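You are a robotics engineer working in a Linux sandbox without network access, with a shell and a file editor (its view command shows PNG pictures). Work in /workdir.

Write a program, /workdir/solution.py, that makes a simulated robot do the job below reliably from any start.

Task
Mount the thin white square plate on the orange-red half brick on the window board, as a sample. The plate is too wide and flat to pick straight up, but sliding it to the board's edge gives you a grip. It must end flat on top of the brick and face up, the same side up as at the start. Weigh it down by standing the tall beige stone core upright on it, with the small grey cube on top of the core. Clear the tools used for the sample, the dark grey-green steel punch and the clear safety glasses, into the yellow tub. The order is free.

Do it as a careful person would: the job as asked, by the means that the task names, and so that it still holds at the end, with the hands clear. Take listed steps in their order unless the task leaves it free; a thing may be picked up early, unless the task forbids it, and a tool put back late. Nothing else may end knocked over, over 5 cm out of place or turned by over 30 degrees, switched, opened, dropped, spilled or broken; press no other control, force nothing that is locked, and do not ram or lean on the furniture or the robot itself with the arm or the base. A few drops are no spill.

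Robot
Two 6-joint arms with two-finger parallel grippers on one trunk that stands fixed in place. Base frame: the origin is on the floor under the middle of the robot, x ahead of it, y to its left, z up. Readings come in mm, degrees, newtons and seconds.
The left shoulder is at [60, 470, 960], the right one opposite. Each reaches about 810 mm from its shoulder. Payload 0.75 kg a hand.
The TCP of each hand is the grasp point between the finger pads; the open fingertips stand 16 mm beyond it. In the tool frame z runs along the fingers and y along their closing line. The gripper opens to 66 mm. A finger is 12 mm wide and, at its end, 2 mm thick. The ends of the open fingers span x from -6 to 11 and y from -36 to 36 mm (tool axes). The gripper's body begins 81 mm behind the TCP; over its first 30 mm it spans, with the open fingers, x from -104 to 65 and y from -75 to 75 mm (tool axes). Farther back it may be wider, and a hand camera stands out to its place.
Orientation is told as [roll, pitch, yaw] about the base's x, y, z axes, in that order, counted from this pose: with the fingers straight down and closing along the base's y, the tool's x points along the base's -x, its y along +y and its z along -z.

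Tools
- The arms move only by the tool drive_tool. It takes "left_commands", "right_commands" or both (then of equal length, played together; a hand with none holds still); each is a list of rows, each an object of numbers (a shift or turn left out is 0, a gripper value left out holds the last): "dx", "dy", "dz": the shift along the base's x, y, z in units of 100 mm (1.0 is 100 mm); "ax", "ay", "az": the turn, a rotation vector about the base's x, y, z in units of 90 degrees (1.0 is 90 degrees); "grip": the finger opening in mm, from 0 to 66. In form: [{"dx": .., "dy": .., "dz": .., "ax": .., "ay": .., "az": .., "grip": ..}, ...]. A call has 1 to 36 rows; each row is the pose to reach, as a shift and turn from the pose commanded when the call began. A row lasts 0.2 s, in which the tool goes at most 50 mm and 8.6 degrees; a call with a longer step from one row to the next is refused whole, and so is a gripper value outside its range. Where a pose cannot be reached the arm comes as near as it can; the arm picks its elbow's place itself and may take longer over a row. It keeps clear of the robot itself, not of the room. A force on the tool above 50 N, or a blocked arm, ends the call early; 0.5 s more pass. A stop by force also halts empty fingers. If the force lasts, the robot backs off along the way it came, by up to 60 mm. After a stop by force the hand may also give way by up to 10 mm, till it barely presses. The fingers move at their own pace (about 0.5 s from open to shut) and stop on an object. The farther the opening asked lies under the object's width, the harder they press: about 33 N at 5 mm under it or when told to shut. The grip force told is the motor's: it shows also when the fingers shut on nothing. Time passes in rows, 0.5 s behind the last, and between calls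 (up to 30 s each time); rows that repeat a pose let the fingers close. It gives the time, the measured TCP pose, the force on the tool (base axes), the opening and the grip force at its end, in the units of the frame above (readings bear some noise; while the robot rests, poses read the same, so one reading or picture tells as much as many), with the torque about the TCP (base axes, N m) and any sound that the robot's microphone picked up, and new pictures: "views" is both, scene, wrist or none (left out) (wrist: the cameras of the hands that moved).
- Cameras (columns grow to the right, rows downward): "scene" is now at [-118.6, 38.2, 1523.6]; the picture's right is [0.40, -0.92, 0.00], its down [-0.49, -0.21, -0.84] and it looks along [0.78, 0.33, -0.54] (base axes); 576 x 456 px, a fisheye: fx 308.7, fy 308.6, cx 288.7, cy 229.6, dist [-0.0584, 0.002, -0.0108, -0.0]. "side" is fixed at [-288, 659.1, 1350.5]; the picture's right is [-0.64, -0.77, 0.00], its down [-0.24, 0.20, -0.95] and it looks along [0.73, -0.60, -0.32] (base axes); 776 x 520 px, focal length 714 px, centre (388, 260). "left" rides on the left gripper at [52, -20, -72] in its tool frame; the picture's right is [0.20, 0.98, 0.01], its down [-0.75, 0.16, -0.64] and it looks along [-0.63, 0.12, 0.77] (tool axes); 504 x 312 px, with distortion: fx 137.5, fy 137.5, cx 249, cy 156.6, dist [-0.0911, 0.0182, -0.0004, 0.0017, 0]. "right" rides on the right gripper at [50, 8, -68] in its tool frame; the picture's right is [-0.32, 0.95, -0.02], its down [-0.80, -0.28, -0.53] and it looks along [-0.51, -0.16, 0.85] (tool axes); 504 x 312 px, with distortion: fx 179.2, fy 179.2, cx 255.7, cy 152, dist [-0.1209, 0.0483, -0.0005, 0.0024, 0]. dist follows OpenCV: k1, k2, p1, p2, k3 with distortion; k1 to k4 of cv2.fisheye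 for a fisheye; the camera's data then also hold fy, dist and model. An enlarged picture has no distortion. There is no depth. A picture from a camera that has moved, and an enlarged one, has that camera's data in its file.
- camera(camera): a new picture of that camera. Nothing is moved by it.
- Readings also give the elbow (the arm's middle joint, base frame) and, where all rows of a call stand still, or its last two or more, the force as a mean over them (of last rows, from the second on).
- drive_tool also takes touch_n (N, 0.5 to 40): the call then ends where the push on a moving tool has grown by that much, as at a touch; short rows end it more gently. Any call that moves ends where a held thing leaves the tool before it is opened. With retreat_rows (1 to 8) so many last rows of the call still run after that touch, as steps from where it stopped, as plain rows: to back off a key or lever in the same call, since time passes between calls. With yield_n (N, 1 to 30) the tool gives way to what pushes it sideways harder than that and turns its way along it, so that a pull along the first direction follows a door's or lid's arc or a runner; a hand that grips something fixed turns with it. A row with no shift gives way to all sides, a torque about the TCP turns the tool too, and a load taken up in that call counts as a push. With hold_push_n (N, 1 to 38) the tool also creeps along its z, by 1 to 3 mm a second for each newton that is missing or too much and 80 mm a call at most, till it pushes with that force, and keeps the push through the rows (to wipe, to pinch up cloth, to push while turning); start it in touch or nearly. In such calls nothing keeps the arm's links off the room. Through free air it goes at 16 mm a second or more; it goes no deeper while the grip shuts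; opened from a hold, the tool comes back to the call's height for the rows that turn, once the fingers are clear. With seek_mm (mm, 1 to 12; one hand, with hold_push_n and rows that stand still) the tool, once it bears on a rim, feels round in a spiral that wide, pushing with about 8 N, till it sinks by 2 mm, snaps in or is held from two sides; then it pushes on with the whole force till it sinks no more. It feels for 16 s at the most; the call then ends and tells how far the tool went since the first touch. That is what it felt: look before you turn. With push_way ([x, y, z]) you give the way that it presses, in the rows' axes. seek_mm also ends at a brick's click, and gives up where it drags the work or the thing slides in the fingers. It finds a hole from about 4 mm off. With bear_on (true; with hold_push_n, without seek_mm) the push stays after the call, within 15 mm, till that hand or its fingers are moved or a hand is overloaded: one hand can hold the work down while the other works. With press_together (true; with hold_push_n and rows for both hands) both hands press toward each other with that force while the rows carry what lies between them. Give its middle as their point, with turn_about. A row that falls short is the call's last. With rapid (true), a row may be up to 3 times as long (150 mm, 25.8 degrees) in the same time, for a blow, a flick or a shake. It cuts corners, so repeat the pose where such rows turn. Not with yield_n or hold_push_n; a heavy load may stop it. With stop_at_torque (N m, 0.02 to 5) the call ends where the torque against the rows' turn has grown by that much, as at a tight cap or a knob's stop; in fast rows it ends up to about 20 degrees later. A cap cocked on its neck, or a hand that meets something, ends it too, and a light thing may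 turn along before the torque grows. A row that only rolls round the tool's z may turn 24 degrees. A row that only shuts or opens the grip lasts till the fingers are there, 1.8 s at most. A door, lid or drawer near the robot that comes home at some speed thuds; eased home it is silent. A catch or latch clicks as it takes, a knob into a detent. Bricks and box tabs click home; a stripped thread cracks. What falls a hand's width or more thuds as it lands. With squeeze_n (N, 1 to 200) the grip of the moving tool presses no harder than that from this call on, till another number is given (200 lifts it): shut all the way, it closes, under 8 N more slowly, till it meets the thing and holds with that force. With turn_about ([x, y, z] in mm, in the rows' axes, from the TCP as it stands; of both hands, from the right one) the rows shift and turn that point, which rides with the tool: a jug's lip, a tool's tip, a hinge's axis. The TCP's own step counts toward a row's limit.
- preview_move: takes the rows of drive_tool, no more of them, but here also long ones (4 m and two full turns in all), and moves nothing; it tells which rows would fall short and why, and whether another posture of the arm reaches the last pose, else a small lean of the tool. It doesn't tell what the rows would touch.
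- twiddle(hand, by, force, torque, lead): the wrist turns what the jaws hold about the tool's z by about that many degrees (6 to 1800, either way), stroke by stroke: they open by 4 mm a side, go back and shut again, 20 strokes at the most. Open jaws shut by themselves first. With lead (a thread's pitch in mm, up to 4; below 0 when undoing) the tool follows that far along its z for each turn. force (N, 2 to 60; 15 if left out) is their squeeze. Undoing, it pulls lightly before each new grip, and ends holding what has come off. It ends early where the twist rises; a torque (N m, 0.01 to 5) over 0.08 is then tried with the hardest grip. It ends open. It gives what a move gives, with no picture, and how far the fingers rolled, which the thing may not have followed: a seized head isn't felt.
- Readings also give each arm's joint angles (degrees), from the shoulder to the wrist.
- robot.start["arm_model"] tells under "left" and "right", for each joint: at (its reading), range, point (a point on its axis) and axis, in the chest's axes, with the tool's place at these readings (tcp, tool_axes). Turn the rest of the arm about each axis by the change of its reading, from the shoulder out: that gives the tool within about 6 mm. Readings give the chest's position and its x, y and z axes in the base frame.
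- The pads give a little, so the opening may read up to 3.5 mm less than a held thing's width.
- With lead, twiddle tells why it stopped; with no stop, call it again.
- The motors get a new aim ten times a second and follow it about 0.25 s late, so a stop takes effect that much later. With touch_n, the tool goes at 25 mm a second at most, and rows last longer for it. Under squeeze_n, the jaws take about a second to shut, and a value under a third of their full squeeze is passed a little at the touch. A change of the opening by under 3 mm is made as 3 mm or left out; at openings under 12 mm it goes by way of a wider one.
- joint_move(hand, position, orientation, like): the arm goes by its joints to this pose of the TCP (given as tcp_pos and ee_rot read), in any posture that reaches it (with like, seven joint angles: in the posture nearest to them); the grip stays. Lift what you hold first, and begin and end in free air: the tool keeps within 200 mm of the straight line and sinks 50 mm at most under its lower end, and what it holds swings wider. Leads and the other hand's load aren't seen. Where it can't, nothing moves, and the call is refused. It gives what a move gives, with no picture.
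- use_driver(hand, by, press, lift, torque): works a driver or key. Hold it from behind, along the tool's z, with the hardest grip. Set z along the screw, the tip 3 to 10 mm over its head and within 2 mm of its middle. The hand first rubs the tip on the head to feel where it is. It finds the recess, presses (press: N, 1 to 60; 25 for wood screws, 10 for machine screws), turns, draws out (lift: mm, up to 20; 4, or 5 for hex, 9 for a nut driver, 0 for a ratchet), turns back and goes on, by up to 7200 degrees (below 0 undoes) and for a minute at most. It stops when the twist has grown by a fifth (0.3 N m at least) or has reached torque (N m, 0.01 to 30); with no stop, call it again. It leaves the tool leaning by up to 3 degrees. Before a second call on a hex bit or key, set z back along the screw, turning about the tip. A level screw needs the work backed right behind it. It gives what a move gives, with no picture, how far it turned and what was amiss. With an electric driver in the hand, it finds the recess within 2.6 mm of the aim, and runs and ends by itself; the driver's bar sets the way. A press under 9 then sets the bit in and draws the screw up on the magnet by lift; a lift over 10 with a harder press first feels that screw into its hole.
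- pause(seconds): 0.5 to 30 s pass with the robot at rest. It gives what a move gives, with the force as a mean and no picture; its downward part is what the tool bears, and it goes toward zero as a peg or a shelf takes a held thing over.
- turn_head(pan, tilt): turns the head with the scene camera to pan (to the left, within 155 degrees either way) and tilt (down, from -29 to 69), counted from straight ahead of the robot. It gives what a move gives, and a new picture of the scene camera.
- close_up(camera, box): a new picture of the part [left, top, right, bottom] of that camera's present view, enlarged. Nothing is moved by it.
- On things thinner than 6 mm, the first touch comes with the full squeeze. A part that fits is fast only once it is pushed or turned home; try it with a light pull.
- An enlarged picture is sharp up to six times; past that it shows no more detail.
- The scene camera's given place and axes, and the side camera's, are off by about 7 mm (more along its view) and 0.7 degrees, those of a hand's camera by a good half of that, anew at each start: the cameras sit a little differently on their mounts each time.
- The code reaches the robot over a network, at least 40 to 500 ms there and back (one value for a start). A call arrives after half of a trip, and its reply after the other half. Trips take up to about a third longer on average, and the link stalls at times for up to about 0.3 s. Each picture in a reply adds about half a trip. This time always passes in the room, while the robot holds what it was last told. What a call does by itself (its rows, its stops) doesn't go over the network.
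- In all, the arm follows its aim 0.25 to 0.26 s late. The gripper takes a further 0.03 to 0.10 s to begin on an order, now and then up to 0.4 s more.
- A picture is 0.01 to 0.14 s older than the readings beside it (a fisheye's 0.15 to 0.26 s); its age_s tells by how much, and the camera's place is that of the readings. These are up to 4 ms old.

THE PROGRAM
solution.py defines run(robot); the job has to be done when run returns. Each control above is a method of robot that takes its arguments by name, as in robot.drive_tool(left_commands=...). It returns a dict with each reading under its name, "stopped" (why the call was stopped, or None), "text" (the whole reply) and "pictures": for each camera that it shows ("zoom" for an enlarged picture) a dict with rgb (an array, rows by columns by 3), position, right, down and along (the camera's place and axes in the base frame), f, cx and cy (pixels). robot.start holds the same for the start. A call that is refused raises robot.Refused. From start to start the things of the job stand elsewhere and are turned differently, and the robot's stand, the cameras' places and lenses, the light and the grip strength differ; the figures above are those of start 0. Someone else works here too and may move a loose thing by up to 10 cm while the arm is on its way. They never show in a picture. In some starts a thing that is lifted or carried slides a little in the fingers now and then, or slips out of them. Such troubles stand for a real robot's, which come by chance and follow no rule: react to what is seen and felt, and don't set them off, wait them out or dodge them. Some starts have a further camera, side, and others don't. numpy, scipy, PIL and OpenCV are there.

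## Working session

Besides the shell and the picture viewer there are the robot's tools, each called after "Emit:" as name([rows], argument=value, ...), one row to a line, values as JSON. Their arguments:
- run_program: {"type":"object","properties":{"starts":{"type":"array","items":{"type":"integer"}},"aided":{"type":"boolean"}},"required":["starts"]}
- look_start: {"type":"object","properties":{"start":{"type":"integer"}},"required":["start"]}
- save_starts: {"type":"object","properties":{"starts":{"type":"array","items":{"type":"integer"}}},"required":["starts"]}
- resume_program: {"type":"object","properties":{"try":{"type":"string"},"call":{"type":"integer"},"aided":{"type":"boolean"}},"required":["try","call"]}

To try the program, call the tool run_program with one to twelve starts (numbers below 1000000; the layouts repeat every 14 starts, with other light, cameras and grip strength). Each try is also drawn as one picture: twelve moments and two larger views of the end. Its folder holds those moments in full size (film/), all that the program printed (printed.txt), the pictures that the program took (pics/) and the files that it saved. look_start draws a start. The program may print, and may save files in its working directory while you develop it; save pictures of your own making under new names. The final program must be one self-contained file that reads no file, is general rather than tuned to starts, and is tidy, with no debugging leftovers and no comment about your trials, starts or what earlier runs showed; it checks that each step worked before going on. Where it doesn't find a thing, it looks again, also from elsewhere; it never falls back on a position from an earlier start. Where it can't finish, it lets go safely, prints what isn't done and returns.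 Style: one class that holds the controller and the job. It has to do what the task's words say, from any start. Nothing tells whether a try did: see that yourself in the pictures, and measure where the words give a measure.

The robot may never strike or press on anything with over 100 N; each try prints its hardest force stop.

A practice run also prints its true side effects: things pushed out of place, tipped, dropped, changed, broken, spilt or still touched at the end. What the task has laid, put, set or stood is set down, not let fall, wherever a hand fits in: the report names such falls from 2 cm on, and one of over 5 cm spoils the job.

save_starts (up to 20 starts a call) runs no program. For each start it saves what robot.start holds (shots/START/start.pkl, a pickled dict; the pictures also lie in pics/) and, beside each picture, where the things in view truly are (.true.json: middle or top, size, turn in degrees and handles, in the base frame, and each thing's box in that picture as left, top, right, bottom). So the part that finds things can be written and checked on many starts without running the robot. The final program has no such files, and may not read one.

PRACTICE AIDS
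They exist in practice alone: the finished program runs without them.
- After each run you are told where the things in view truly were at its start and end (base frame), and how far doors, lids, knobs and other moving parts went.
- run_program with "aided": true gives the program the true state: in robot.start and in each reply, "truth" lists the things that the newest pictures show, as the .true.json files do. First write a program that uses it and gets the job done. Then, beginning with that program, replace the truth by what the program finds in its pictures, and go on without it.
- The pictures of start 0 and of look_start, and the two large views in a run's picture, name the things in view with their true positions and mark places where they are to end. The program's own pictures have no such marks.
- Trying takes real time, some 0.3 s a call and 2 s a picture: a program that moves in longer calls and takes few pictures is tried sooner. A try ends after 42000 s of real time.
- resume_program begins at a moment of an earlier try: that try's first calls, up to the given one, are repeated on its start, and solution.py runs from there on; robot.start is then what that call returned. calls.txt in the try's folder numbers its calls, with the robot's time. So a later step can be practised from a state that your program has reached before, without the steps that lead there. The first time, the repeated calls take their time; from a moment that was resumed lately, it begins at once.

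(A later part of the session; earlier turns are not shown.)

```bash
cd /workdir && cat build.sh par.sh && wc -l src/*.py && cat src/p0_head.py src/p1_geom.py
```

```text
#!/bin/sh
# build.sh           -> final solution.py ; build.sh extra.py... -> dev build
cd /workdir; cat src/p[0-9]_*.py > core.py
if [ $# -gt 0 ]; then cat core.py src/dev_log.py "$@" > solution.py; else cp core.py solution.py; fi
python -m py_compile solution.py
#!/bin/bash
# par.sh first last jitter : sim.py on both CPUs
export OMP_NUM_THREADS=1 OPENBLAS_NUM_THREADS=1; m=$(( ($1+$2)/2 ))
timeout 560 python sim.py $1 $m $3 > v/s1.txt 2>&1 & timeout 560 python sim.py $m $2 $3 > v/s2.txt 2>&1; wait; cat v/s1.txt v/s2.txt
    96 src/dev_log.py
   128 src/p0_head.py
   119 src/p1_geom.py
    93 src/p2_see.py
   352 src/p3_move.py
   139 src/p4_calib.py
   290 src/p5_find.py
   368 src/p6_plan.py
   273 src/p7_job.py
  1858 total
"""Mounts the plate on the brick, weighs it down with core and cube, and clears the tools away.

Lengths are in mm and angles in degrees. Poses are 4 x 4 matrices in the base frame, or stacks of
them. A thing's frame lies in its middle. The board's frame lies in the right front corner of its
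top, with x toward the window and y along the front edge.
"""
import itertools
import operator

import cv2
import numpy as np
from scipy.optimize import least_squares
from scipy.sparse.csgraph import dijkstra
from scipy.spatial import ConvexHull
from scipy.spatial.transform import Rotation

X, Y, Z = range(3)
FIRST = operator.itemgetter(0)

# The arms.
SIDES = {"left": -1, "right": 1}
SHOULDERS = {"left": (60, 470, 960), "right": (60, -470, 960)}
UPPER_ARM, FOREARM, HAND = (59.55, 0, 300), 300, 199.7
JOINT_LIMITS = np.array([[-150, -95, 25, -173, 8, -173], [150, 69, 168, 173, 125, 173]])
JOINT_LEVERS = np.array([9, 9, 7, 3, 3.5, 2])
FOLDED = np.array([0.0, -35, 100, 0, 105, 0])
FULL_OPENING = 66
FINGERTIP = 16
PAD_X = 2.5
TIPS_TO_TCP = -PAD_X, 0, -FINGERTIP
REST_X, REST_Z = 160, 1150
OWN_TABLE = (-600, -620, 700), (180, 620, 836)
# The detour that it is worth to avoid passing an obstacle with only so much room.
TOLLS = {25: 0, 16: 400, 10: 1200, 4: 5000}
# The gravity torque in N m against which a shoulder is still sure to rise.
MOST_STRAIN = 10.3
# How far a moving hand may hang below its aim, per kg of load.
SAG = 25
# First guess of each joint's lag while its angle falls and rises: at no load, and per N m.
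LAGS = np.array([[(0.17, 0), (0.4, 0.35), (0.3, 0.2), (0.3, 0.7), (0.4, 1.0), (0.5, 0)],
                 [(-0.17, 0), (-0.3, 0.08), (-0.2, 0.07), (-0.3, 0.7), (-0.4, 1.0), (-0.5, 0)]])

# Where the search for the board begins.
USUAL_BOARD_HEIGHT = 865
SPACE_AHEAD = (210, -480, USUAL_BOARD_HEIGHT), (620, 620, USUAL_BOARD_HEIGHT + 150)

# The room, as boxes in the board's frame.
BOARD_DEPTH, WORK_SPAN = 255, (60, 860)
ROOM = {"board": ((0, -150, -600), (500, 1150, 0)),
        "window": ((254, -150, -50), (600, 1200, 1200)),
        "right wall": ((40, -1200, -600), (600, 40, 1200)),
        "right reveal": ((170, -150, -50), (600, 90, 1200)),
        "left wall": ((40, 1060, -600), (600, 2000, 1200)),
        "laser level": ((20, 840, -50), (300, 1100, 290))}
UNSURVEYED = (-10, 0, 0), (300, 1100, 150)

# The things: size, weight in kg, and colour with its spread. A colour is log(red / green),
# log(blue / green) and log(green), each less the board's.
SIZES = {"tub": (149, 149, 130), "brick": (70, 100, 62), "plate": (86, 86, 9),
         "core": (56, 56, 145), "punch": (182, 24, 21), "glasses": (132, 37, 38),
         "cube": (40, 40, 40)}
WEIGHTS = {"plate": 0.06, "core": 0.63, "punch": 0.35, "glasses": 0.03, "cube": 0.13}
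COLOURS = {"tub": ((0.15, -0.66, 0.05), (0.08, 0.25, 0.6)),
           "brick": ((0.35, -0.33, 0.05), (0.1, 0.15, 0.45)),
           "plate": ((-0.03, 0.08, 0.75), (0.08, 0.1, 0.35)),
           "core": ((0.08, -0.15, 0.15), (0.06, 0.08, 0.45)),
           "punch": ((-0.09, 0.04, -0.2), (0.05, 0.07, 0.35)),
           "glasses": ((-0.06, 0.1, 0.3), (0.05, 0.08, 0.5)),
           "cube": ((-0.03, 0.02, -0.05), (0.05, 0.07, 0.4))}
TUB_FOOT_RADIUS, TUB_WALL = 61, 3
# Half of the least turn that leaves a thing looking the same, and the rolls at which it can rest.
SWINGS = {"tub": 0, "brick": 90, "plate": 45, "core": 90, "punch": 180, "glasses": 180, "cube": 45}
ROLLS = {"core": (0, 90), "glasses": (0, 90, 180, 270)}
TOOLS = "punch", "glasses"
SUPPORTS = {"plate": "brick", "core": "plate", "cube": "core"}
# The opening before a grip, the least width of a good grip, and its force in N.
GRIPS = {"plate": (66, 3, 200), "core": (66, 48, 200), "punch": (40, 15, 200),
         "glasses": (51, 14, 15), "cube": (62, 33, 25)}

ORDER = TOOLS + tuple(SUPPORTS)
DRAG_OPENING, DRAG_FORCE = 28, 9
RUN_UP = 9
RELAY_SPOT = 110, 390
MOST_TRIES = 12

# The finder.
GOOD_SCORE, FAIR_SCORE, POOR_SCORE, NEUTRAL_SCORE = 0.33, 0.28, 0.2, 0.13
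SCORE_FACTORS = {"glasses": 0.82}
# How much better a held thing has to fit elsewhere to count as slid, if not by a fifth.
SLID_FACTORS = {"core": 1.05, "cube": 1.35}
EDGE_BINS = 12
UNSEEN = 0.2


class Job:
    """The controller of both arms, with its eyes, and the job that they do."""

    class Setback(Exception):
        """A step didn't go as planned."""

    def __init__(self, robot):
        self.robot = robot
        self.reading = robot.start
        self.head_picture = robot.start["pictures"]["scene"]
        self.mounts = {hand: np.linalg.inv(self.read_pose(hand))
                       @ self.told_pose(robot.start["pictures"][hand]) for hand in SIDES}
        self.mount_errors = {camera: np.eye(4) for camera in ("scene", *SIDES)}
        self.joint_errors = {hand: np.zeros(6) for hand in SIDES}
        self.base_errors = {hand: np.eye(4) for hand in SIDES}
        self.aims = {hand: self.read_pose(hand) for hand in SIDES}
        self.lags = {hand: LAGS.copy() for hand in SIDES}
        self.goals = {hand: self.read_joints(hand) for hand in SIDES}
        self.slack = {hand: np.ones(6) for hand in SIDES}
        self.trim = np.zeros(3)
        self.edge_models = {name: self.edge_model(name) for name in SIZES}
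        self.board = self.shift(z=USUAL_BOARD_HEIGHT)
        self.board_colours = {}
        self.things = {}
        self.last_seen = {}
        self.held = {}
        self.hands = list(SIDES)
        self.cleared = {}
        self.dropped = {}
        self.last_grip = None
        self.nudges = 0
        self.tries = 0
        self.known_places = {}

    # ---------------------------------------------------------------- geometry

    @staticmethod
    def turn(axis, degrees):
        angle = np.radians(degrees)
        pose = np.tile(np.eye(4), np.shape(angle) + (1, 1))
        i, j = (axis + 1) % 3, (axis + 2) % 3
        pose[..., i, i] = pose[..., j, j] = np.cos(angle)
        pose[..., j, i], pose[..., i, j] = np.sin(angle), -np.sin(angle)
        return pose

    @staticmethod
    def shift(x=0.0, y=0.0, z=0.0):
        offset = np.stack(np.broadcast_arrays(x, y, z), -1)
        pose = np.tile(np.eye(4), offset.shape[:-1] + (1, 1))
        pose[..., :3, 3] = offset
        return pose

    @staticmethod
    def make_pose(position, rotation):
        pose = np.eye(4)
        pose[:3, :3], pose[:3, 3] = rotation.as_matrix(), position
        return pose

    @staticmethod
    def apply(pose, points):
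        return np.asarray(points) @ np.swapaxes(pose[..., :3, :3], -1, -2) + pose[..., None, :3, 3]

    @staticmethod
    def combinations(*values):
        return [axis.ravel() for axis in np.meshgrid(*values, indexing="ij")]

    @staticmethod
    def corners(low, high):
        return np.array(list(itertools.product(*zip(low, high))), float)

    @staticmethod
    def corner(side, other_side, opposite):
        """The angle between two sides of a triangle."""
        cosine = (side ** 2 + other_side ** 2 - opposite ** 2) / (2 * side * other_side + 1e-9)
        return np.degrees(np.arccos(np.clip(cosine, -1, 1)))

    @staticmethod
    def rod(start, end, radius, end_radius=None, sides=8):
        """The corners of a prism or cone between two points."""
        along = np.subtract(end, start) / np.linalg.norm(np.subtract(end, start))
        across = np.cross(along, (0, 0, 1) if abs(along[Z]) < 0.9 else (1, 0, 0))
        across /= np.linalg.norm(across)
        angles = np.arange(sides)[:, None] * 2 * np.pi / sides
        ring = np.cos(angles) * across + np.sin(angles) * np.cross(along, across)
        return np.vstack([start + ring * radius, end + ring * (end_radius or radius)])

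    def link_poses(self, hand, joints):
        """The frames of upper arm, forearm, wrist and tool."""
        q, side = np.moveaxis(joints, -1, 0), SIDES[hand]
        base = self.base_errors[hand] @ self.shift(*SHOULDERS[hand])
        upper = base @ self.turn(Z, side * q[0]) @ self.turn(Y, q[1])
        fore = upper @ self.shift(*UPPER_ARM) @ self.turn(Y, q[2] - 90)
        wrist = fore @ self.shift(FOREARM) @ self.turn(X, side * q[3]) @ self.turn(Y, q[4])
        tool = wrist @ self.shift(HAND) @ self.turn(X, side * q[5]) @ self.turn(Y, 90)
        return upper, fore, wrist, tool

    def tool_pose(self, hand, joints):
        return self.link_poses(hand, joints)[-1]

    def joints_for(self, hand, pose):
        """Inverse kinematics with the elbow up. Out of reach, the elbow comes out straight."""
        pose = np.linalg.inv(self.base_errors[hand]) @ pose
        wrist = pose[..., :3, 3] - HAND * pose[..., :3, Z] - SHOULDERS[hand]
        reach, upper = np.linalg.norm(wrist, axis=-1), np.linalg.norm(UPPER_ARM)
        waist = np.degrees(np.arctan2(wrist[..., Y], wrist[..., X]))
        rise = np.degrees(np.arcsin(wrist[..., Z] / reach))
        upright = np.degrees(np.arctan2(UPPER_ARM[Z], UPPER_ARM[X]))
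        shoulder = upright - rise - self.corner(reach, upper, FOREARM)
        dip = self.corner(reach, FOREARM, upper) - rise
        rest = self.turn(Y, -dip) @ self.turn(Z, -waist) @ pose @ self.turn(Y, -90)
        roll = np.degrees(np.arctan2(rest[..., 1, 0], -rest[..., 2, 0]))
        pitch = np.degrees(np.arccos(np.clip(rest[..., 0, 0], -1, 1)))
        spin = np.degrees(np.arctan2(rest[..., 0, 1], rest[..., 0, 2]))
        side = SIDES[hand]
        return np.stack([side * waist, shoulder, dip + 90 - shoulder, side * roll, pitch,
                         side * spin], -1)

    def read_pose(self, hand):
        angles = Rotation.from_euler("xyz", self.reading[f"{hand}_ee_rot"], degrees=True)
        return self.make_pose(self.reading[f"{hand}_tcp_pos"], angles) @ self.turn(Y, 180)

    def read_joints(self, hand):
        return self.joints_for(hand, self.base_errors[hand] @ self.read_pose(hand))

    def joints(self, hand):
        """The true joint angles, as far as they are known."""
        return self.read_joints(hand) + self.joint_errors[hand]

    def tool(self, hand):
        return self.tool_pose(hand, self.joints(hand))

    def opening(self, hand):
        return self.reading[f"{hand}_gripper_width"]

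    def arm_parts(self, hand, opening):
        """The arm as blocks of eight corners, each with the number of its link; fingers first."""
        def finger(side, ends):
            return np.array([(PAD_X + x * width / 2, side * (opening / 2 + y * thickness), z)
                             for x in (-1, 1) for y in (0, 1) for z, width, thickness in ends])

        tip, knuckle, root = (FINGERTIP, 9, 3), (-44, 38, 29), (-70, 40, 29)
        lens = self.mounts[hand][:3, 3]
        blocks = [finger(side, ends)
                  for ends in ((knuckle, tip), (root, knuckle)) for side in (-1, 1)]
        blocks += [self.corners((-28, -72, -100), (32, 72, -70)),
                   self.corners((-112, -22, -138), (-30, 22, -97)),
                   self.corners(lens - (14, 13, 24), lens + (17, 13, 8)),
                   self.corners((-28, -25, -140), (28, 25, -100))]
        return [(3, block) for block in blocks] + [
            (2, self.corners((-22, -28, -22), (70, 28, 42))),
            (1, self.corners((-25, -32, -28), (290, 32, 28))),
            (0, self.corners((-25, -45, 0), (70, 45, 325)))]
```

```bash
cd /workdir && cat src/p7_job.py src/p6_plan.py
```

```text
    # ---------------------------------------------------------------- the job

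    def approach(self, hand, name, pose, hover):
        """Goes near a thing and looks at it again. Gives the tool pose for where it really is."""
        planned = self.things[name]
        self.travel(hand, hover)
        views = [self.board_view(), self.hand_view(hand)]
        if self.look_again(name, views):
            raise self.Setback("something has been moved")
        _, self.things[name] = self.confirm(name, planned, self.evidence_near(name, planned, views))
        pose = self.things[name] @ np.linalg.inv(planned) @ pose
        touching = "board", name, SUPPORTS.get(name)
        if self.clearance(hand, self.joints_for(hand, pose[None]), None, touching)[0] < -4:
            raise self.Setback(f"there is no room for the hand at the {name}")
        return pose

    def take_hold(self, name, hand, grip):
        """Closes the fingers on a thing, and gives the tool pose at which they did."""
        opening, least_width, force = GRIPS[name]
        self.set_fingers(hand, opening)
        grip = self.approach(hand, name, grip, grip @ self.shift(z=-60))
        try:
            self.close_in(hand, grip @ self.shift(z=[-48, -34]))
            if name == "punch":
                self.feel(hand, self.shift(z=-2) @ grip)
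            else:
                self.close_in(hand, grip @ self.shift(z=[-12, 0]))
            self.check_still_there(hand, name)
            self.last_grip = self.tool(hand)
            self.set_fingers(hand, 0, squeeze_n=force)
            if self.opening(hand) < least_width:
                raise self.Setback(f"the fingers missed the {name}")
        except self.Setback:
            self.back_out(hand, name)
            raise
        return grip

    def back_out(self, hand, name):
        self.set_fingers(hand, GRIPS[name][0])
        self.glide(hand, self.tool_pose(hand, self.goal(hand)) @ self.shift(z=-60))

    def pick(self, name, hand, grip):
        grip = self.take_hold(name, hand, grip)
        self.held[hand] = name, self.in_hand(name, self.tool(hand), self.things.pop(name))
        self.last_seen.pop(name, None)
        self.glide(hand, self.shift(z=40) @ grip)

    def slide(self, name):
        """Draws a thing along the board, out of a place where it can't be gripped for lifting."""
        hand, grip, shift = self.best_slide(name)
        grip = self.take_hold(name, hand, grip)
        try:
            self.glide(hand, self.shift(z=1) @ grip)
            self.glide(hand, self.shift(*shift, 1) @ grip)
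            self.things[name] = self.tool(hand) @ self.in_hand(name, grip, self.things[name])
        finally:
            self.back_out(hand, name)

    def put(self, hand, target):
        """Brings the held thing over its place, looks at both, sets it down and lets go."""
        name, above = self.held[hand][0], self.shift(z=self.lift_for(target))
        for looks in range(6):
            cost, pose = self.best_place(hand, *self.held[hand], target, self.goal(hand), least=-2)
            if np.isinf(cost) or looks == 5:
                raise self.Setback(f"the {name} can't be set down as it is held")
            if looks and self.miss(hand, above @ pose) < 16:
                break
            self.travel(hand, above @ pose)
            views = [self.board_view(), self.hand_view(hand)]
            self.refit_load(hand, views)
            self.look_again(target, views)
        if target == "tub":
            self.glide(hand, self.shift(z=-10) @ above @ pose)
            self.feel(hand, pose, 40 if self.cleared else 15, 40)
        else:
            self.feel(hand, pose)
        self.check_still_there(hand, target)
        if target == "brick":
            self.check_lower_finger(hand)
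        self.let_go(hand, target)

    def check_still_there(self, hand, name):
        """Takes a last look at a thing before the fingers open or close."""
        if name in self.things:
            space = self.things[name][:3, 3] + self.corners((-130, -130, -50), (130, 130, 50))
            if self.has_moved(name, [self.scene_view(space), self.hand_view(hand)]):
                raise self.Setback(f"someone has moved the {name}")

    def check_lower_finger(self, hand):
        """Opens the fingers a little. If that lifts the hand, the lower one is over the brick."""
        tool = self.tool(hand)
        self.set_fingers(hand, 26)
        if self.tool(hand)[Z, 3] > tool[Z, 3] + 3:
            self.set_fingers(hand, 0)
            self.things["brick"] = self.shift(*-7 * tool[:2, Z]) @ self.things["brick"]
            raise self.Setback("the lower finger bears on the brick")

    def let_go(self, hand, target):
        """Opens the fingers and draws them away."""
        name, in_hand = self.held[hand]
        pose = self.resting_pose(name, self.tool(hand) @ in_hand, target)
        aim = self.tool_pose(hand, self.goal(hand))
        self.set_fingers(hand, GRIPS[name][0])
        del self.held[hand]
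        if target == "tub":
            self.cleared[name] = pose
            self.glide(hand, self.shift(z=self.lift_for(target)) @ aim, 16)
            self.set_fingers(hand, 0)
            if self.opening(hand) >= GRIPS[name][1]:
                del self.cleared[name]
                self.held[hand] = name, in_hand
                raise self.Setback(f"the {name} stuck between the fingers")
        else:
            self.things[name] = pose
            self.glide(hand, aim @ self.shift(z=-60))

    def resting_pose(self, name, pose, target):
        """Where a thing that is let go comes to rest; in the tub, counted from the tub's floor."""
        attitude = self.turn(Z, self.heading(pose[:, X]))
        if target == "tub" and self.cleared:
            return np.linalg.inv(self.floor_of("tub")) @ pose
        if target == "tub":
            flip = 180 * (pose[Z, X] < 0)
            return attitude @ self.turn(Z, flip) @ self.across_tub(name, flip)
        return self.shift(*pose[:2, 3], self.floor_of(target)[Z, 3] + SIZES[name][Z] / 2) @ attitude

    def drag_plate(self, way):
        """Slides the plate over the board by the shifts of a way, pressing on its top."""
        hand, press, shifts = self.best_touch(8 * self.board[:3, X], DRAG_OPENING, way)
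        self.set_fingers(hand, DRAG_OPENING)
        press = self.approach(hand, "plate", press, self.shift(z=40) @ press)
        try:
            self.feel(hand, press)
            self.check_still_there(hand, "plate")
            stops = self.shift(*shifts.T, (self.tool(hand) - press)[Z, 3]) @ press
            path = np.vstack([self.line(a, b) for a, b in zip(stops, stops[1:])])
            path = self.shift(z=-self.overtravel(hand, path, DRAG_FORCE)) @ path
            self.glide(hand, path[0])
            self.follow(hand, self.joints_for(hand, path), 10)
        finally:
            self.glide(hand, self.shift(z=45) @ self.tool_pose(hand, self.goal(hand)))

    def push_plate(self, shift):
        """Pushes the plate a short way by its rim, which puts no load on what it lies on."""
        ahead = shift / np.linalg.norm(shift)
        rim = SIZES["plate"][X] / 2 / np.abs(ahead @ self.things["plate"][:2, :2]).max()
        spot = np.r_[-(rim + 4 + RUN_UP) * ahead, 2.5 - SIZES["plate"][Z]]
        way = [(RUN_UP + min(np.linalg.norm(shift), 70)) * ahead]
        hand, start, shifts = self.best_touch(spot, 0, way)
        self.set_fingers(hand, 0)
        start = self.approach(hand, "plate", start, self.shift(z=40) @ start)
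        try:
            self.close_in(hand, self.shift(z=np.array([28, 14, 5, 0])) @ start)
            self.check_still_there(hand, "plate")
            self.close_in(hand, self.shift(*shifts[1:].T) @ start)
            self.things["plate"] = self.shift(*shifts[-1] - RUN_UP * ahead) @ self.things["plate"]
        finally:
            away = self.shift(*-RUN_UP * ahead, 45)
            self.glide(hand, away @ self.tool_pose(hand, self.goal(hand)))

    def plate_to_edge(self):
        """Drags the plate toward the board's edge; if that hasn't done it, pushes it there."""
        via, end = self.way_to_edge()
        if self.tries < 3 or self.tries % 3 == 0:
            self.drag_plate([via, end])
        else:
            self.push_plate(via if np.linalg.norm(via) > 25 else end)

    def is_done(self, name):
        if name in TOOLS:
            return name in self.cleared
        support = SUPPORTS[name]
        if support in SUPPORTS and not self.is_done(support):
            return False
        if name not in self.things or support not in self.things:
            return False
        x, y, z = (self.things[name] - self.top_of(support))[:3, 3]
        return abs(z - SIZES[name][Z] / 2) < 3 and np.hypot(x, y) < min(SIZES[support][:2]) / 2

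    def advance(self, name):
        """Takes the next step toward having a thing where it belongs."""
        target = SUPPORTS.get(name, "tub")
        for needed in {name, target} - set(self.things):
            raise self.Setback(f"no sign of the {needed}")
        if name == "core" and self.nudges < 3 and np.linalg.norm(self.way_to_middle()) > 8:
            self.nudges += 1
            self.push_plate(self.way_to_middle())
        elif name == "punch" and self.tries % 5 == 4 and "glasses" in self.things:
            self.bring("glasses", "board")
        else:
            self.bring(name, target)

    def bring(self, name, target):
        """Takes a thing to a target or, if no grip serves for that, to a better place."""
        self.known_places.clear()
        _, hand, grip = self.best_grip(name, self.things[name], target)
        if hand:
            self.pick(name, hand, grip)
            self.put(hand, target)
        elif name == "plate":
            self.plate_to_edge()
        elif target == "board":
            self.slide(name)
        else:
            self.bring(name, "board")

    def still_holds(self, hand):
        """Tells whether a hand has its load yet. A tool lost near the tub may have fallen in."""
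        if hand not in self.held:
            return False
        name, in_hand = self.held[hand]
        self.attempt(self.set_fingers, hand, 0)
        if self.opening(hand) >= GRIPS[name][1]:
            return True
        del self.held[hand]
        pose = self.tool(hand) @ in_hand
        if name in TOOLS and np.linalg.norm((pose - self.floor_of("tub"))[:2, 3]) < SIZES["tub"][X]:
            pose[:3, 3] = self.floor_of("tub")[:3, 3] + (0, 0, self.height_of(name, pose))
            self.dropped[name] = self.resting_pose(name, pose, "tub")
        return False

    def recover(self, hand):
        """Empties a hand after a setback: onto the load's place, the board, or what is below."""
        name = self.held[hand][0]
        for target in [SUPPORTS.get(name, "tub")] * 2 + ["board"] * 2:
            if self.still_holds(hand):
                self.attempt(self.put, hand, target)
        if self.still_holds(hand):
            self.attempt(self.feel, hand, self.tool(hand), 0, self.on_board(self.tool(hand))[Z])
            self.attempt(self.let_go, hand, "board")

    def attempt(self, action, *arguments):
        """Tells whether an action went through."""
        try:
            action(*arguments)
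        except (self.Setback, self.robot.Refused) as setback:
            print(f"Setback: {setback}")
            return False
        return True

    def work(self):
        """Surveys the board and takes a step, till all is done or has been tried too often."""
        tries = dict.fromkeys(ORDER, 0)
        for _ in range(len(ORDER) * MOST_TRIES):
            if not self.attempt(self.survey):
                continue
            left = [name for name in ORDER if not self.is_done(name)]
            ready = [name for name in left
                     if tries[name] < MOST_TRIES and SUPPORTS.get(name) not in left]
            if not ready:
                break
            if set(TOOLS) <= set(ready):
                # The punch needs the whole tub to go in.
                ready.remove("glasses")
            name = min(ready, key=lambda name: tries[name] // 6)
            self.tries = tries[name]
            tries[name] += 1
            self.attempt(self.advance, name)
            for hand in list(self.held):
                self.recover(hand)

    def run(self):
        if any(self.attempt(self.calibrate) for _ in range(3)):
            self.work()
        for hand in SIDES:
            self.attempt(self.rest, hand)
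        undone = [name for name in ORDER if not self.is_done(name)]
        print(f"Not in place: {', '.join(undone)}." if undone else "The job is done.")


def run(robot):
    Job(robot).run()

    # ---------------------------------------------------------------- choosing grips and places

    def effort(self, hand, poses, opening, touching, lift=0, back=0, least=1, load=None):
        """How awkward tool poses and the ways up and back from them are; infinite if blocked."""
        start = self.joints_for(hand, poses)
        joints = [start] + [self.postures(hand, self.shift(z=lift * share) @ poses, start, load)
                            for share in (0.5, 1) if lift]
        joints = np.array(joints + [self.joints_for(hand, poses @ self.shift(z=-back * share))
                                    for share in (0.5, 1) if back])
        leeway, sweep = self.leeway(hand, joints).min(0), np.ptp(joints, axis=0).max(-1)
        room = np.where((leeway > 4 + least) & (sweep < (40 if load else 75)), 40.0, -40)
        for stage in joints:
            free = room > least
            if free.any():
                gaps = self.clearance(hand, stage[free], opening, touching)
                room[free] = np.minimum(room[free], gaps)
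        stretch = np.maximum(65 - start[:, 2], 0) / 15
        costs = 80 / np.maximum(room + 4, 1) + 30 / np.maximum(leeway, 1) + stretch ** 2
        costs += 2 * np.maximum(self.strain(hand, start, load) - 0.9 * MOST_STRAIN, 0)
        return np.where(room > least, costs, np.inf)

    def whims(self, count):
        """Extra costs that grow with the tries at a thing, so that a plan that fails is varied."""
        return np.random.default_rng(self.tries).random(count) * 3 * max(self.tries - 2, 0)

    @staticmethod
    def heading(vector):
        return np.degrees(np.arctan2(vector[..., Y], vector[..., X]))

    def grips(self, name, pose, anywhere=False):
        """Tool poses for gripping a thing as it lies, and how little each is liked.

        A thing that is only to be slid may be gripped anywhere along its length, and askew.
        """
        if name == "plate":
            return self.plate_grips(pose)
        spots, askews = {"punch": (12,), "glasses": (-45, 45)}.get(name, (0,)), (0,)
        if name == "core" and abs(pose[Z, Z]) > 0.9:
            bearings, leans, heights = np.arange(0, 360, 10), np.arange(0, 81, 10), (84, 98)
        elif name == "cube":
            bearings = self.heading(pose[:, X]) + np.arange(0, 360, 90)
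            leans, askews, heights = np.arange(-30, 61, 5), np.arange(-16, 17, 8), (11,)
< truncated lines 317-384 >
...n self.board
        floor = self.top_of(target)
        if target == "tub":
            floor[Z, 3] = self.board[Z, 3] + TUB_WALL
        if target == "plate":
            floor[:2, 3] = (floor + self.things["brick"])[:2, 3] / 2
        return floor

    def places_on_spot(self, name):
        rolls = {"core": (0, 180), "glasses": ROLLS["glasses"]}.get(name, (0,))
        bearing, roll = self.combinations(range(0, 360, 10), rolls)
        attitudes = self.turn(Z, bearing) @ self.turn(X, roll)
        return self.shift(z=self.height_of(name, attitudes)) @ attitudes, np.zeros(len(roll))

    def places_on_board(self, name):
        """Roomy places from which a thing can be taken anew, and how little each is liked."""
        x, y = self.combinations(np.arange(70, 170, 30), np.arange(240, 600, 30))
        spots, attitudes = self.shift(x, y), self.places_on_spot(name)[0]
        obstacles = self.obstacles(("board", name))
        room = self.gap(self.board @ spots, np.array([(0, 0, 5)]), obstacles, 160)
        costs = 200 / np.maximum(room - SIZES[name][Y] / 2, 5) + self.whims(len(x))
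        costs += np.hypot(x - RELAY_SPOT[X], y - RELAY_SPOT[Y]) / 50
        best = np.argsort(costs)[:24 if name == "punch" else 3]
        poses = np.vstack(spots[best, None] @ attitudes)
        costs = np.repeat(costs[best], len(attitudes))
        free = self.gap(self.board @ poses, self.thing_points(name), obstacles) > 4
        poses, costs = poses[free], costs[free]
        if name == "punch" and free.any():
            costs += self.prospects(name, self.board @ poses)
        return poses, costs

    def prospects(self, name, poses):
        """For each pose of a tool, the least effort of a grip that gets it into the tub."""
        efforts = np.full(len(poses), 60.0)
        holds = np.linalg.inv(self.grips(name, poses[0])[0]) @ poses[0]
        for hand, in_hand in itertools.product(self.hands, holds):
            if np.isfinite(self.best_place(hand, name, in_hand, "tub", FOLDED, least=2)[0]):
                effort = self.effort(hand, poses @ np.linalg.inv(in_hand), GRIPS[name][0],
                                     ("board", name), 40, 60)
                efforts = np.minimum(efforts, effort)
        return efforts

    def lowered(self, name, poses):
        """Poses over the tub's floor, lowered till the thing nearly meets tub or content."""
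        x, y, z = np.mgrid[-80:81:2, -80:81:2, 0:200:2]
        cells = np.stack([x, y, z], -1)
        taken = (np.hypot(x, y) > SIZES["tub"][X] / 2) & (z < SIZES["tub"][Z])
        for other, pose, half in self.obstacles():
            if other in ("tub", *self.cleared):
                local = self.apply(np.linalg.inv(pose) @ self.floor_of("tub"), cells)
                taken |= self.distance(other, half, local) < 3
        relief, rises = (taken * z).max(-1), 0
        for point in self.thing_points(name):
            at = poses[:, :3] @ np.r_[point, 1]
            rows, columns = np.clip(at[:, :2].T / 2 + 40.5, 0, 80).astype(int)
            rises = np.maximum(rises, relief[rows, columns] - at[:, Z])
        return self.shift(z=rises) @ poses

    def across_tub(self, name, flip):
        """The pose on the tub's floor in which a tool lies lowest, rising along x."""
        ahead, slant = self.combinations(np.arange(-20, 31, 2), np.arange(30, 70, 2))
        poses = self.lowered(name, self.shift(ahead) @ self.turn(Y, -slant) @ self.turn(Z, flip))
        return poses[poses[:, Z, 3].argmin()]

    def places_in_tub(self, name):
        """Places where a tool stands aslant in the tub, or nearly, and how little each is liked.

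        The first tool goes across the middle, where it would slide anyway, and the next beside it.
        """
        choices = np.arange(0, 360, 10), np.arange(48, 67, 3), np.arange(0, 40, 4), 0, 0
        for first in self.cleared.values():
            choices = (self.heading(first[:, X]) + np.array([0, 180]), np.arange(50, 91, 5),
                       (-10, 0, 10), np.r_[-45:-30:2, 0, 31:46:2], np.arange(0, 360, 90))
        bearing, slant, ahead, aside, roll, flip = self.combinations(*choices, (0, 180))
        poses = self.lowered(name, self.turn(Z, bearing) @ self.shift(ahead, aside)
                             @ self.turn(Y, -slant) @ self.turn(X, roll) @ self.turn(Z, flip))
        poses = poses[np.argsort(poses[:, Z, 3])[:900]]
        poses = poses[poses[:, Z, 3] < 115]
        return poses, ((poses[:, Z, 3] - 50) / 12) ** 2

    def room_on_way_down(self, name, poses, touching, lift, least):
        """The room round a thing that is lowered to each pose; exact only above the least."""
        room, obstacles = np.full(len(poses), 40.0), self.obstacles(touching)
        for height in np.arange(0, lift + 1, 20):
            free = room > least
            gaps = self.gap(self.shift(z=height) @ poses[free], self.thing_points(name), obstacles)
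            room[free] = np.minimum(room[free], gaps)
        return room

    def places_on_brick(self, in_hand):
        """Poses that lay the plate's far rim on the brick, with the lower finger beside it."""
        brick, top = self.things["brick"], self.top_of("brick")

        def outside(frames, points):
            local = self.apply(np.linalg.inv(brick) @ frames, points)
            return (np.abs(local[..., :2]) - np.array(SIZES["brick"][:2]) / 2).max(-1)

        bearing, pitch = self.combinations(np.arange(-120, 121, 6), np.arange(0, 19, 3))
        shorts = np.arange(0, 40, 2)[:, None]
        face_up = self.turn(Z, 90 * np.sign(in_hand[Y, Z]))
        poses = self.turn(Z, bearing) @ self.turn(Y, 90 + pitch) @ face_up
        middles = (top @ self.turn(Z, bearing) @ self.shift(-shorts))[..., :3, 3]
        poses = self.shift(*np.moveaxis(middles - (poses @ in_hand)[:, :3, 3], -1, 0)) @ poses
        tips = [(PAD_X + x, 0, FINGERTIP) for x in (-6, 0, 6)]
        margin = -outside(poses @ in_hand, [(0, 0, 0)])[..., 0]
        rank = np.cumsum(outside(poses, tips).min(-1) > 6, 0)
        usable = np.isin(rank, (1, 4, 7)) & (margin > 10)
        poses, costs = poses[usable], (pitch / 4 + shorts / 8 + 60 / np.maximum(margin, 1))[usable]
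        low = -np.array(SIZES["plate"]) / 2
        underside = self.surface_points(self.corners(low, low * (-1, -1, 1)), 6)[::2]
        heights = self.apply(poses @ in_hand, underside)[..., Z]
        lowest = np.where(outside(poses @ in_hand, underside) < 0, heights, np.inf).min(1)
        poses[:, Z, 3] += top[Z, 3] - lowest
        gets_free = heights.max(1) - lowest < FULL_OPENING / 2 - 9
        return poses[gets_free], costs[gets_free]

    @staticmethod
    def lift_for(target):
        """How far above its place a thing is brought before it is lowered."""
        return {"tub": SIZES["tub"][Z] + 15, "plate": 42}.get(target, 30)

    def best_place(self, hand, name, in_hand, target, near, least=1):
        """The least cost among tool poses for setting a thing down, and that pose.

        Once the hand is there, with no room to spare asked for, staying near counts for more.
        """
        poses, costs = self.places(name, in_hand, target)
        if not len(poses):
            return np.inf, None
        below = {"tub": (), "plate": ("plate", "brick")}.get(target, (target,))
        touching, lift = ("board", name, *below), self.lift_for(target)
        costs = costs + self.effort(hand, poses, GRIPS[name][0], touching, lift,
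                                    0 if target == "tub" else 60, least)
        poses, costs = poses[np.isfinite(costs)], costs[np.isfinite(costs)]
        if not len(poses):
            return np.inf, None
        room = self.room_on_way_down(name, poses @ in_hand, touching, lift, least)
        costs += np.where(room > least, 40 / np.maximum(room + 4, 1), np.inf)
        way = self.joints_for(hand, self.shift(z=lift) @ poses) - near
        costs += np.sqrt(np.linalg.norm(way * JOINT_LEVERS, axis=1)) / 8
        if self.strain(hand, near, name) > MOST_STRAIN:
            costs[way[:, 1] < least / 2] = np.inf
        return costs.min(), poses[costs.argmin()]

    def ranked(self, name, grips, lift):
        """The cost, hand and tool pose of the grips that are in reach, the best first."""
        poses, liking = grips
        options = []
        for hand in self.hands if len(poses) else ():
            costs = liking + self.whims(len(poses))
            costs += self.effort(hand, poses, GRIPS[name][0], ("board", name), lift, 60, load=name)
            options += [(costs[i], hand, poses[i]) for i in np.argsort(costs)[:120]]
        return sorted((option for option in options if option[0] < np.inf), key=FIRST)

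    def best_grip(self, name, pose, target):
        """The cost, hand and tool pose of the grip that best serves to pick and place a thing."""
        placing, best = [], (np.inf, None, None)
        for cost, hand, grip in self.ranked(name, self.grips(name, pose), 40):
            if cost + 0.7 * min(placing, default=0) < best[0]:
                start, in_hand = self.joints_for(hand, grip), self.in_hand(name, grip, pose)
                lifted = self.postures(hand, self.shift(z=40) @ grip, start, name)
                more, _ = self.best_place(hand, name, in_hand, target, lifted)
                placing += [more] if np.isfinite(more) else []
                best = (cost + more, hand, grip) if cost + more < best[0] else best
        return best

    def best_slide(self, name):
        """The hand, grip and shift that slide a thing to where there is more room round it."""
        x, y = self.combinations(np.arange(45, 166, 20), np.arange(200, 660, 20))
        obstacles, best = self.obstacles(("board", "table", name)), (np.inf,)
        grips = self.grips(name, self.things[name], anywhere=True)
        for cost, hand, grip in self.ranked(name, grips, 0)[:48:3]:
            pose = grip @ self.in_hand(name, grip, self.things[name])
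            shifts = (self.board @ self.shift(x, y) - pose)[:, :2, 3]
            stages = [self.shift(*share.T) for share in np.linspace(0, shifts, 13)]
            room = np.array([self.gap(stage @ pose, self.thing_points(name), obstacles, 80)
                             for stage in stages])
            efforts = [self.effort(hand, stage @ grip, GRIPS[name][0], ("board", name), 0, 60)
                       for stage in stages[3::3]]
            costs = cost + np.max(efforts, 0) + 600 / np.maximum(room[-1], 1) + self.whims(len(x))
            costs += (np.hypot(*shifts.T) + np.hypot(x - RELAY_SPOT[X], y - RELAY_SPOT[Y])) / 30
            costs += 2 * np.maximum(-room[0], 0)
            costs[room.min(0) < np.minimum(room[0], 6) - 2] = np.inf
            if costs.min() < best[0]:
                best = costs.min(), hand, grip, shifts[costs.argmin()]
        if np.isinf(best[0]):
            raise self.Setback(f"no hand gets at the {name}")
        return best[1:]

    def way_to_edge(self):
        """Two shifts of the plate, past the other things, to where its overhang is easy to grip."""
        plate = self.things["plate"]
        start = self.on_board(plate)[:2]

        def moved(spots):
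            return self.shift(*((spots - start) @ self.board[:2, :2].T).T) @ plate

        xs, ys = np.arange(0, BOARD_DEPTH, 3), np.arange(0, WORK_SPAN[1], 3)
        poses = moved(np.transpose(self.combinations(xs, ys)))
        gaps = self.gap(poses, self.thing_points("plate")[::3],
                        self.obstacles(("board", "table", "plate"))).reshape(len(xs), len(ys))

        def toil(begin, end):
            cells = np.int32(np.linspace(begin, end, 40) / 3 + 0.5)
            cells = np.clip(cells, 0, np.array(gaps.shape) - 1)
            crowding = 400 / np.maximum(gaps[cells[..., X], cells[..., Y]], 1) ** 2
            return np.linalg.norm(end - begin, axis=-1) * (1 + crowding.mean(0)) / 40

        vias, options = np.transpose(self.combinations(xs[9::4], ys[60::4])), []
        for end in np.transpose(self.combinations((13, 19), np.arange(210, 701, 25))):
            toils = toil(start, vias) + toil(vias, end)
            grips, costs = self.plate_grips(moved(end + (2, 0)))
            if toils.min() < 250 and len(grips):
                costs = [costs + self.effort(hand, grips, FULL_OPENING, ("board", "plate"), 40, 60)
                         for hand in self.hands]
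                toils += 80 / end[X]
                via = vias[toils.argmin()]
                options.append((np.min(costs) + toils.min(), toils.min(), via, end))
        best = np.inf, None
        for cost, toils, via, end in sorted(options, key=FIRST)[:12]:
            if cost + 20 < best[0]:
                cost = toils + self.best_grip("plate", moved(end + (2, 0)), "brick")[0]
                best = (cost, [via, end]) if cost < best[0] else best
        if best[1] is None:
            raise self.Setback("the plate has no clear way to the edge")
        return (np.array(best[1]) - start) @ self.board[:2, :2].T

    def way_to_middle(self):
        """The shift that brings the plate as near to the brick's middle as other things allow."""
        plate = self.things["plate"]
        shifts = np.linspace(0, self.things["brick"] - plate, 12)[:, :2, 3]
        room = self.gap(self.shift(*shifts.T) @ plate, self.thing_points("plate"),
                        self.obstacles(("board", "brick", "plate")))
        return shifts[int(np.cumprod(room >= min(room[0], 8)).sum()) - 1]

    def best_touch(self, spot, opening, way):
        """The hand, tool pose and shifts that take the fingertips along most of a way.

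        They set out from a spot that counts from the middle of the plate's top.
        """
        bearing, lean = self.combinations(np.arange(0, 360, 15), (-20, 0, 12, 24, 36, 48))
        tips = self.top_of("plate") @ self.shift(z=4.5 * np.abs(np.sin(np.radians(lean))))
        starts = self.hand_pose(tips @ self.shift(*spot), bearing, lean) @ self.shift(*TIPS_TO_TCP)
        liking = np.abs(lean) / 24 + np.maximum(starts[:, :2, Z] @ spot[:2] - 8, 0) / 2
        corners = np.vstack([(0, 0), way])
        shifts = np.vstack([np.linspace(a, b, 6) for a, b in zip(corners, corners[1:])])
        poses, options = self.shift(*shifts.T)[:, None] @ starts, []
        for hand in self.hands:
            efforts = np.array([self.effort(hand, stage, opening, ("board", "plate", "brick"), 40)
                                for stage in poses])
            efforts[1:][np.abs(np.diff(self.joints_for(hand, poses), axis=0)).max(2) > 40] = np.inf
            costs = liking + np.maximum.accumulate(efforts) + self.whims(len(lean))
            options += [(costs[i].min() + 15 * (len(shifts) - i), hand, starts[costs[i].argmin()],
                         shifts[:i + 1]) for i in range(1, len(shifts))]
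        cost, *plan = min(options, key=FIRST)
        if np.isinf(cost):
            raise self.Setback("no hand gets at the plate")
        return plan
```

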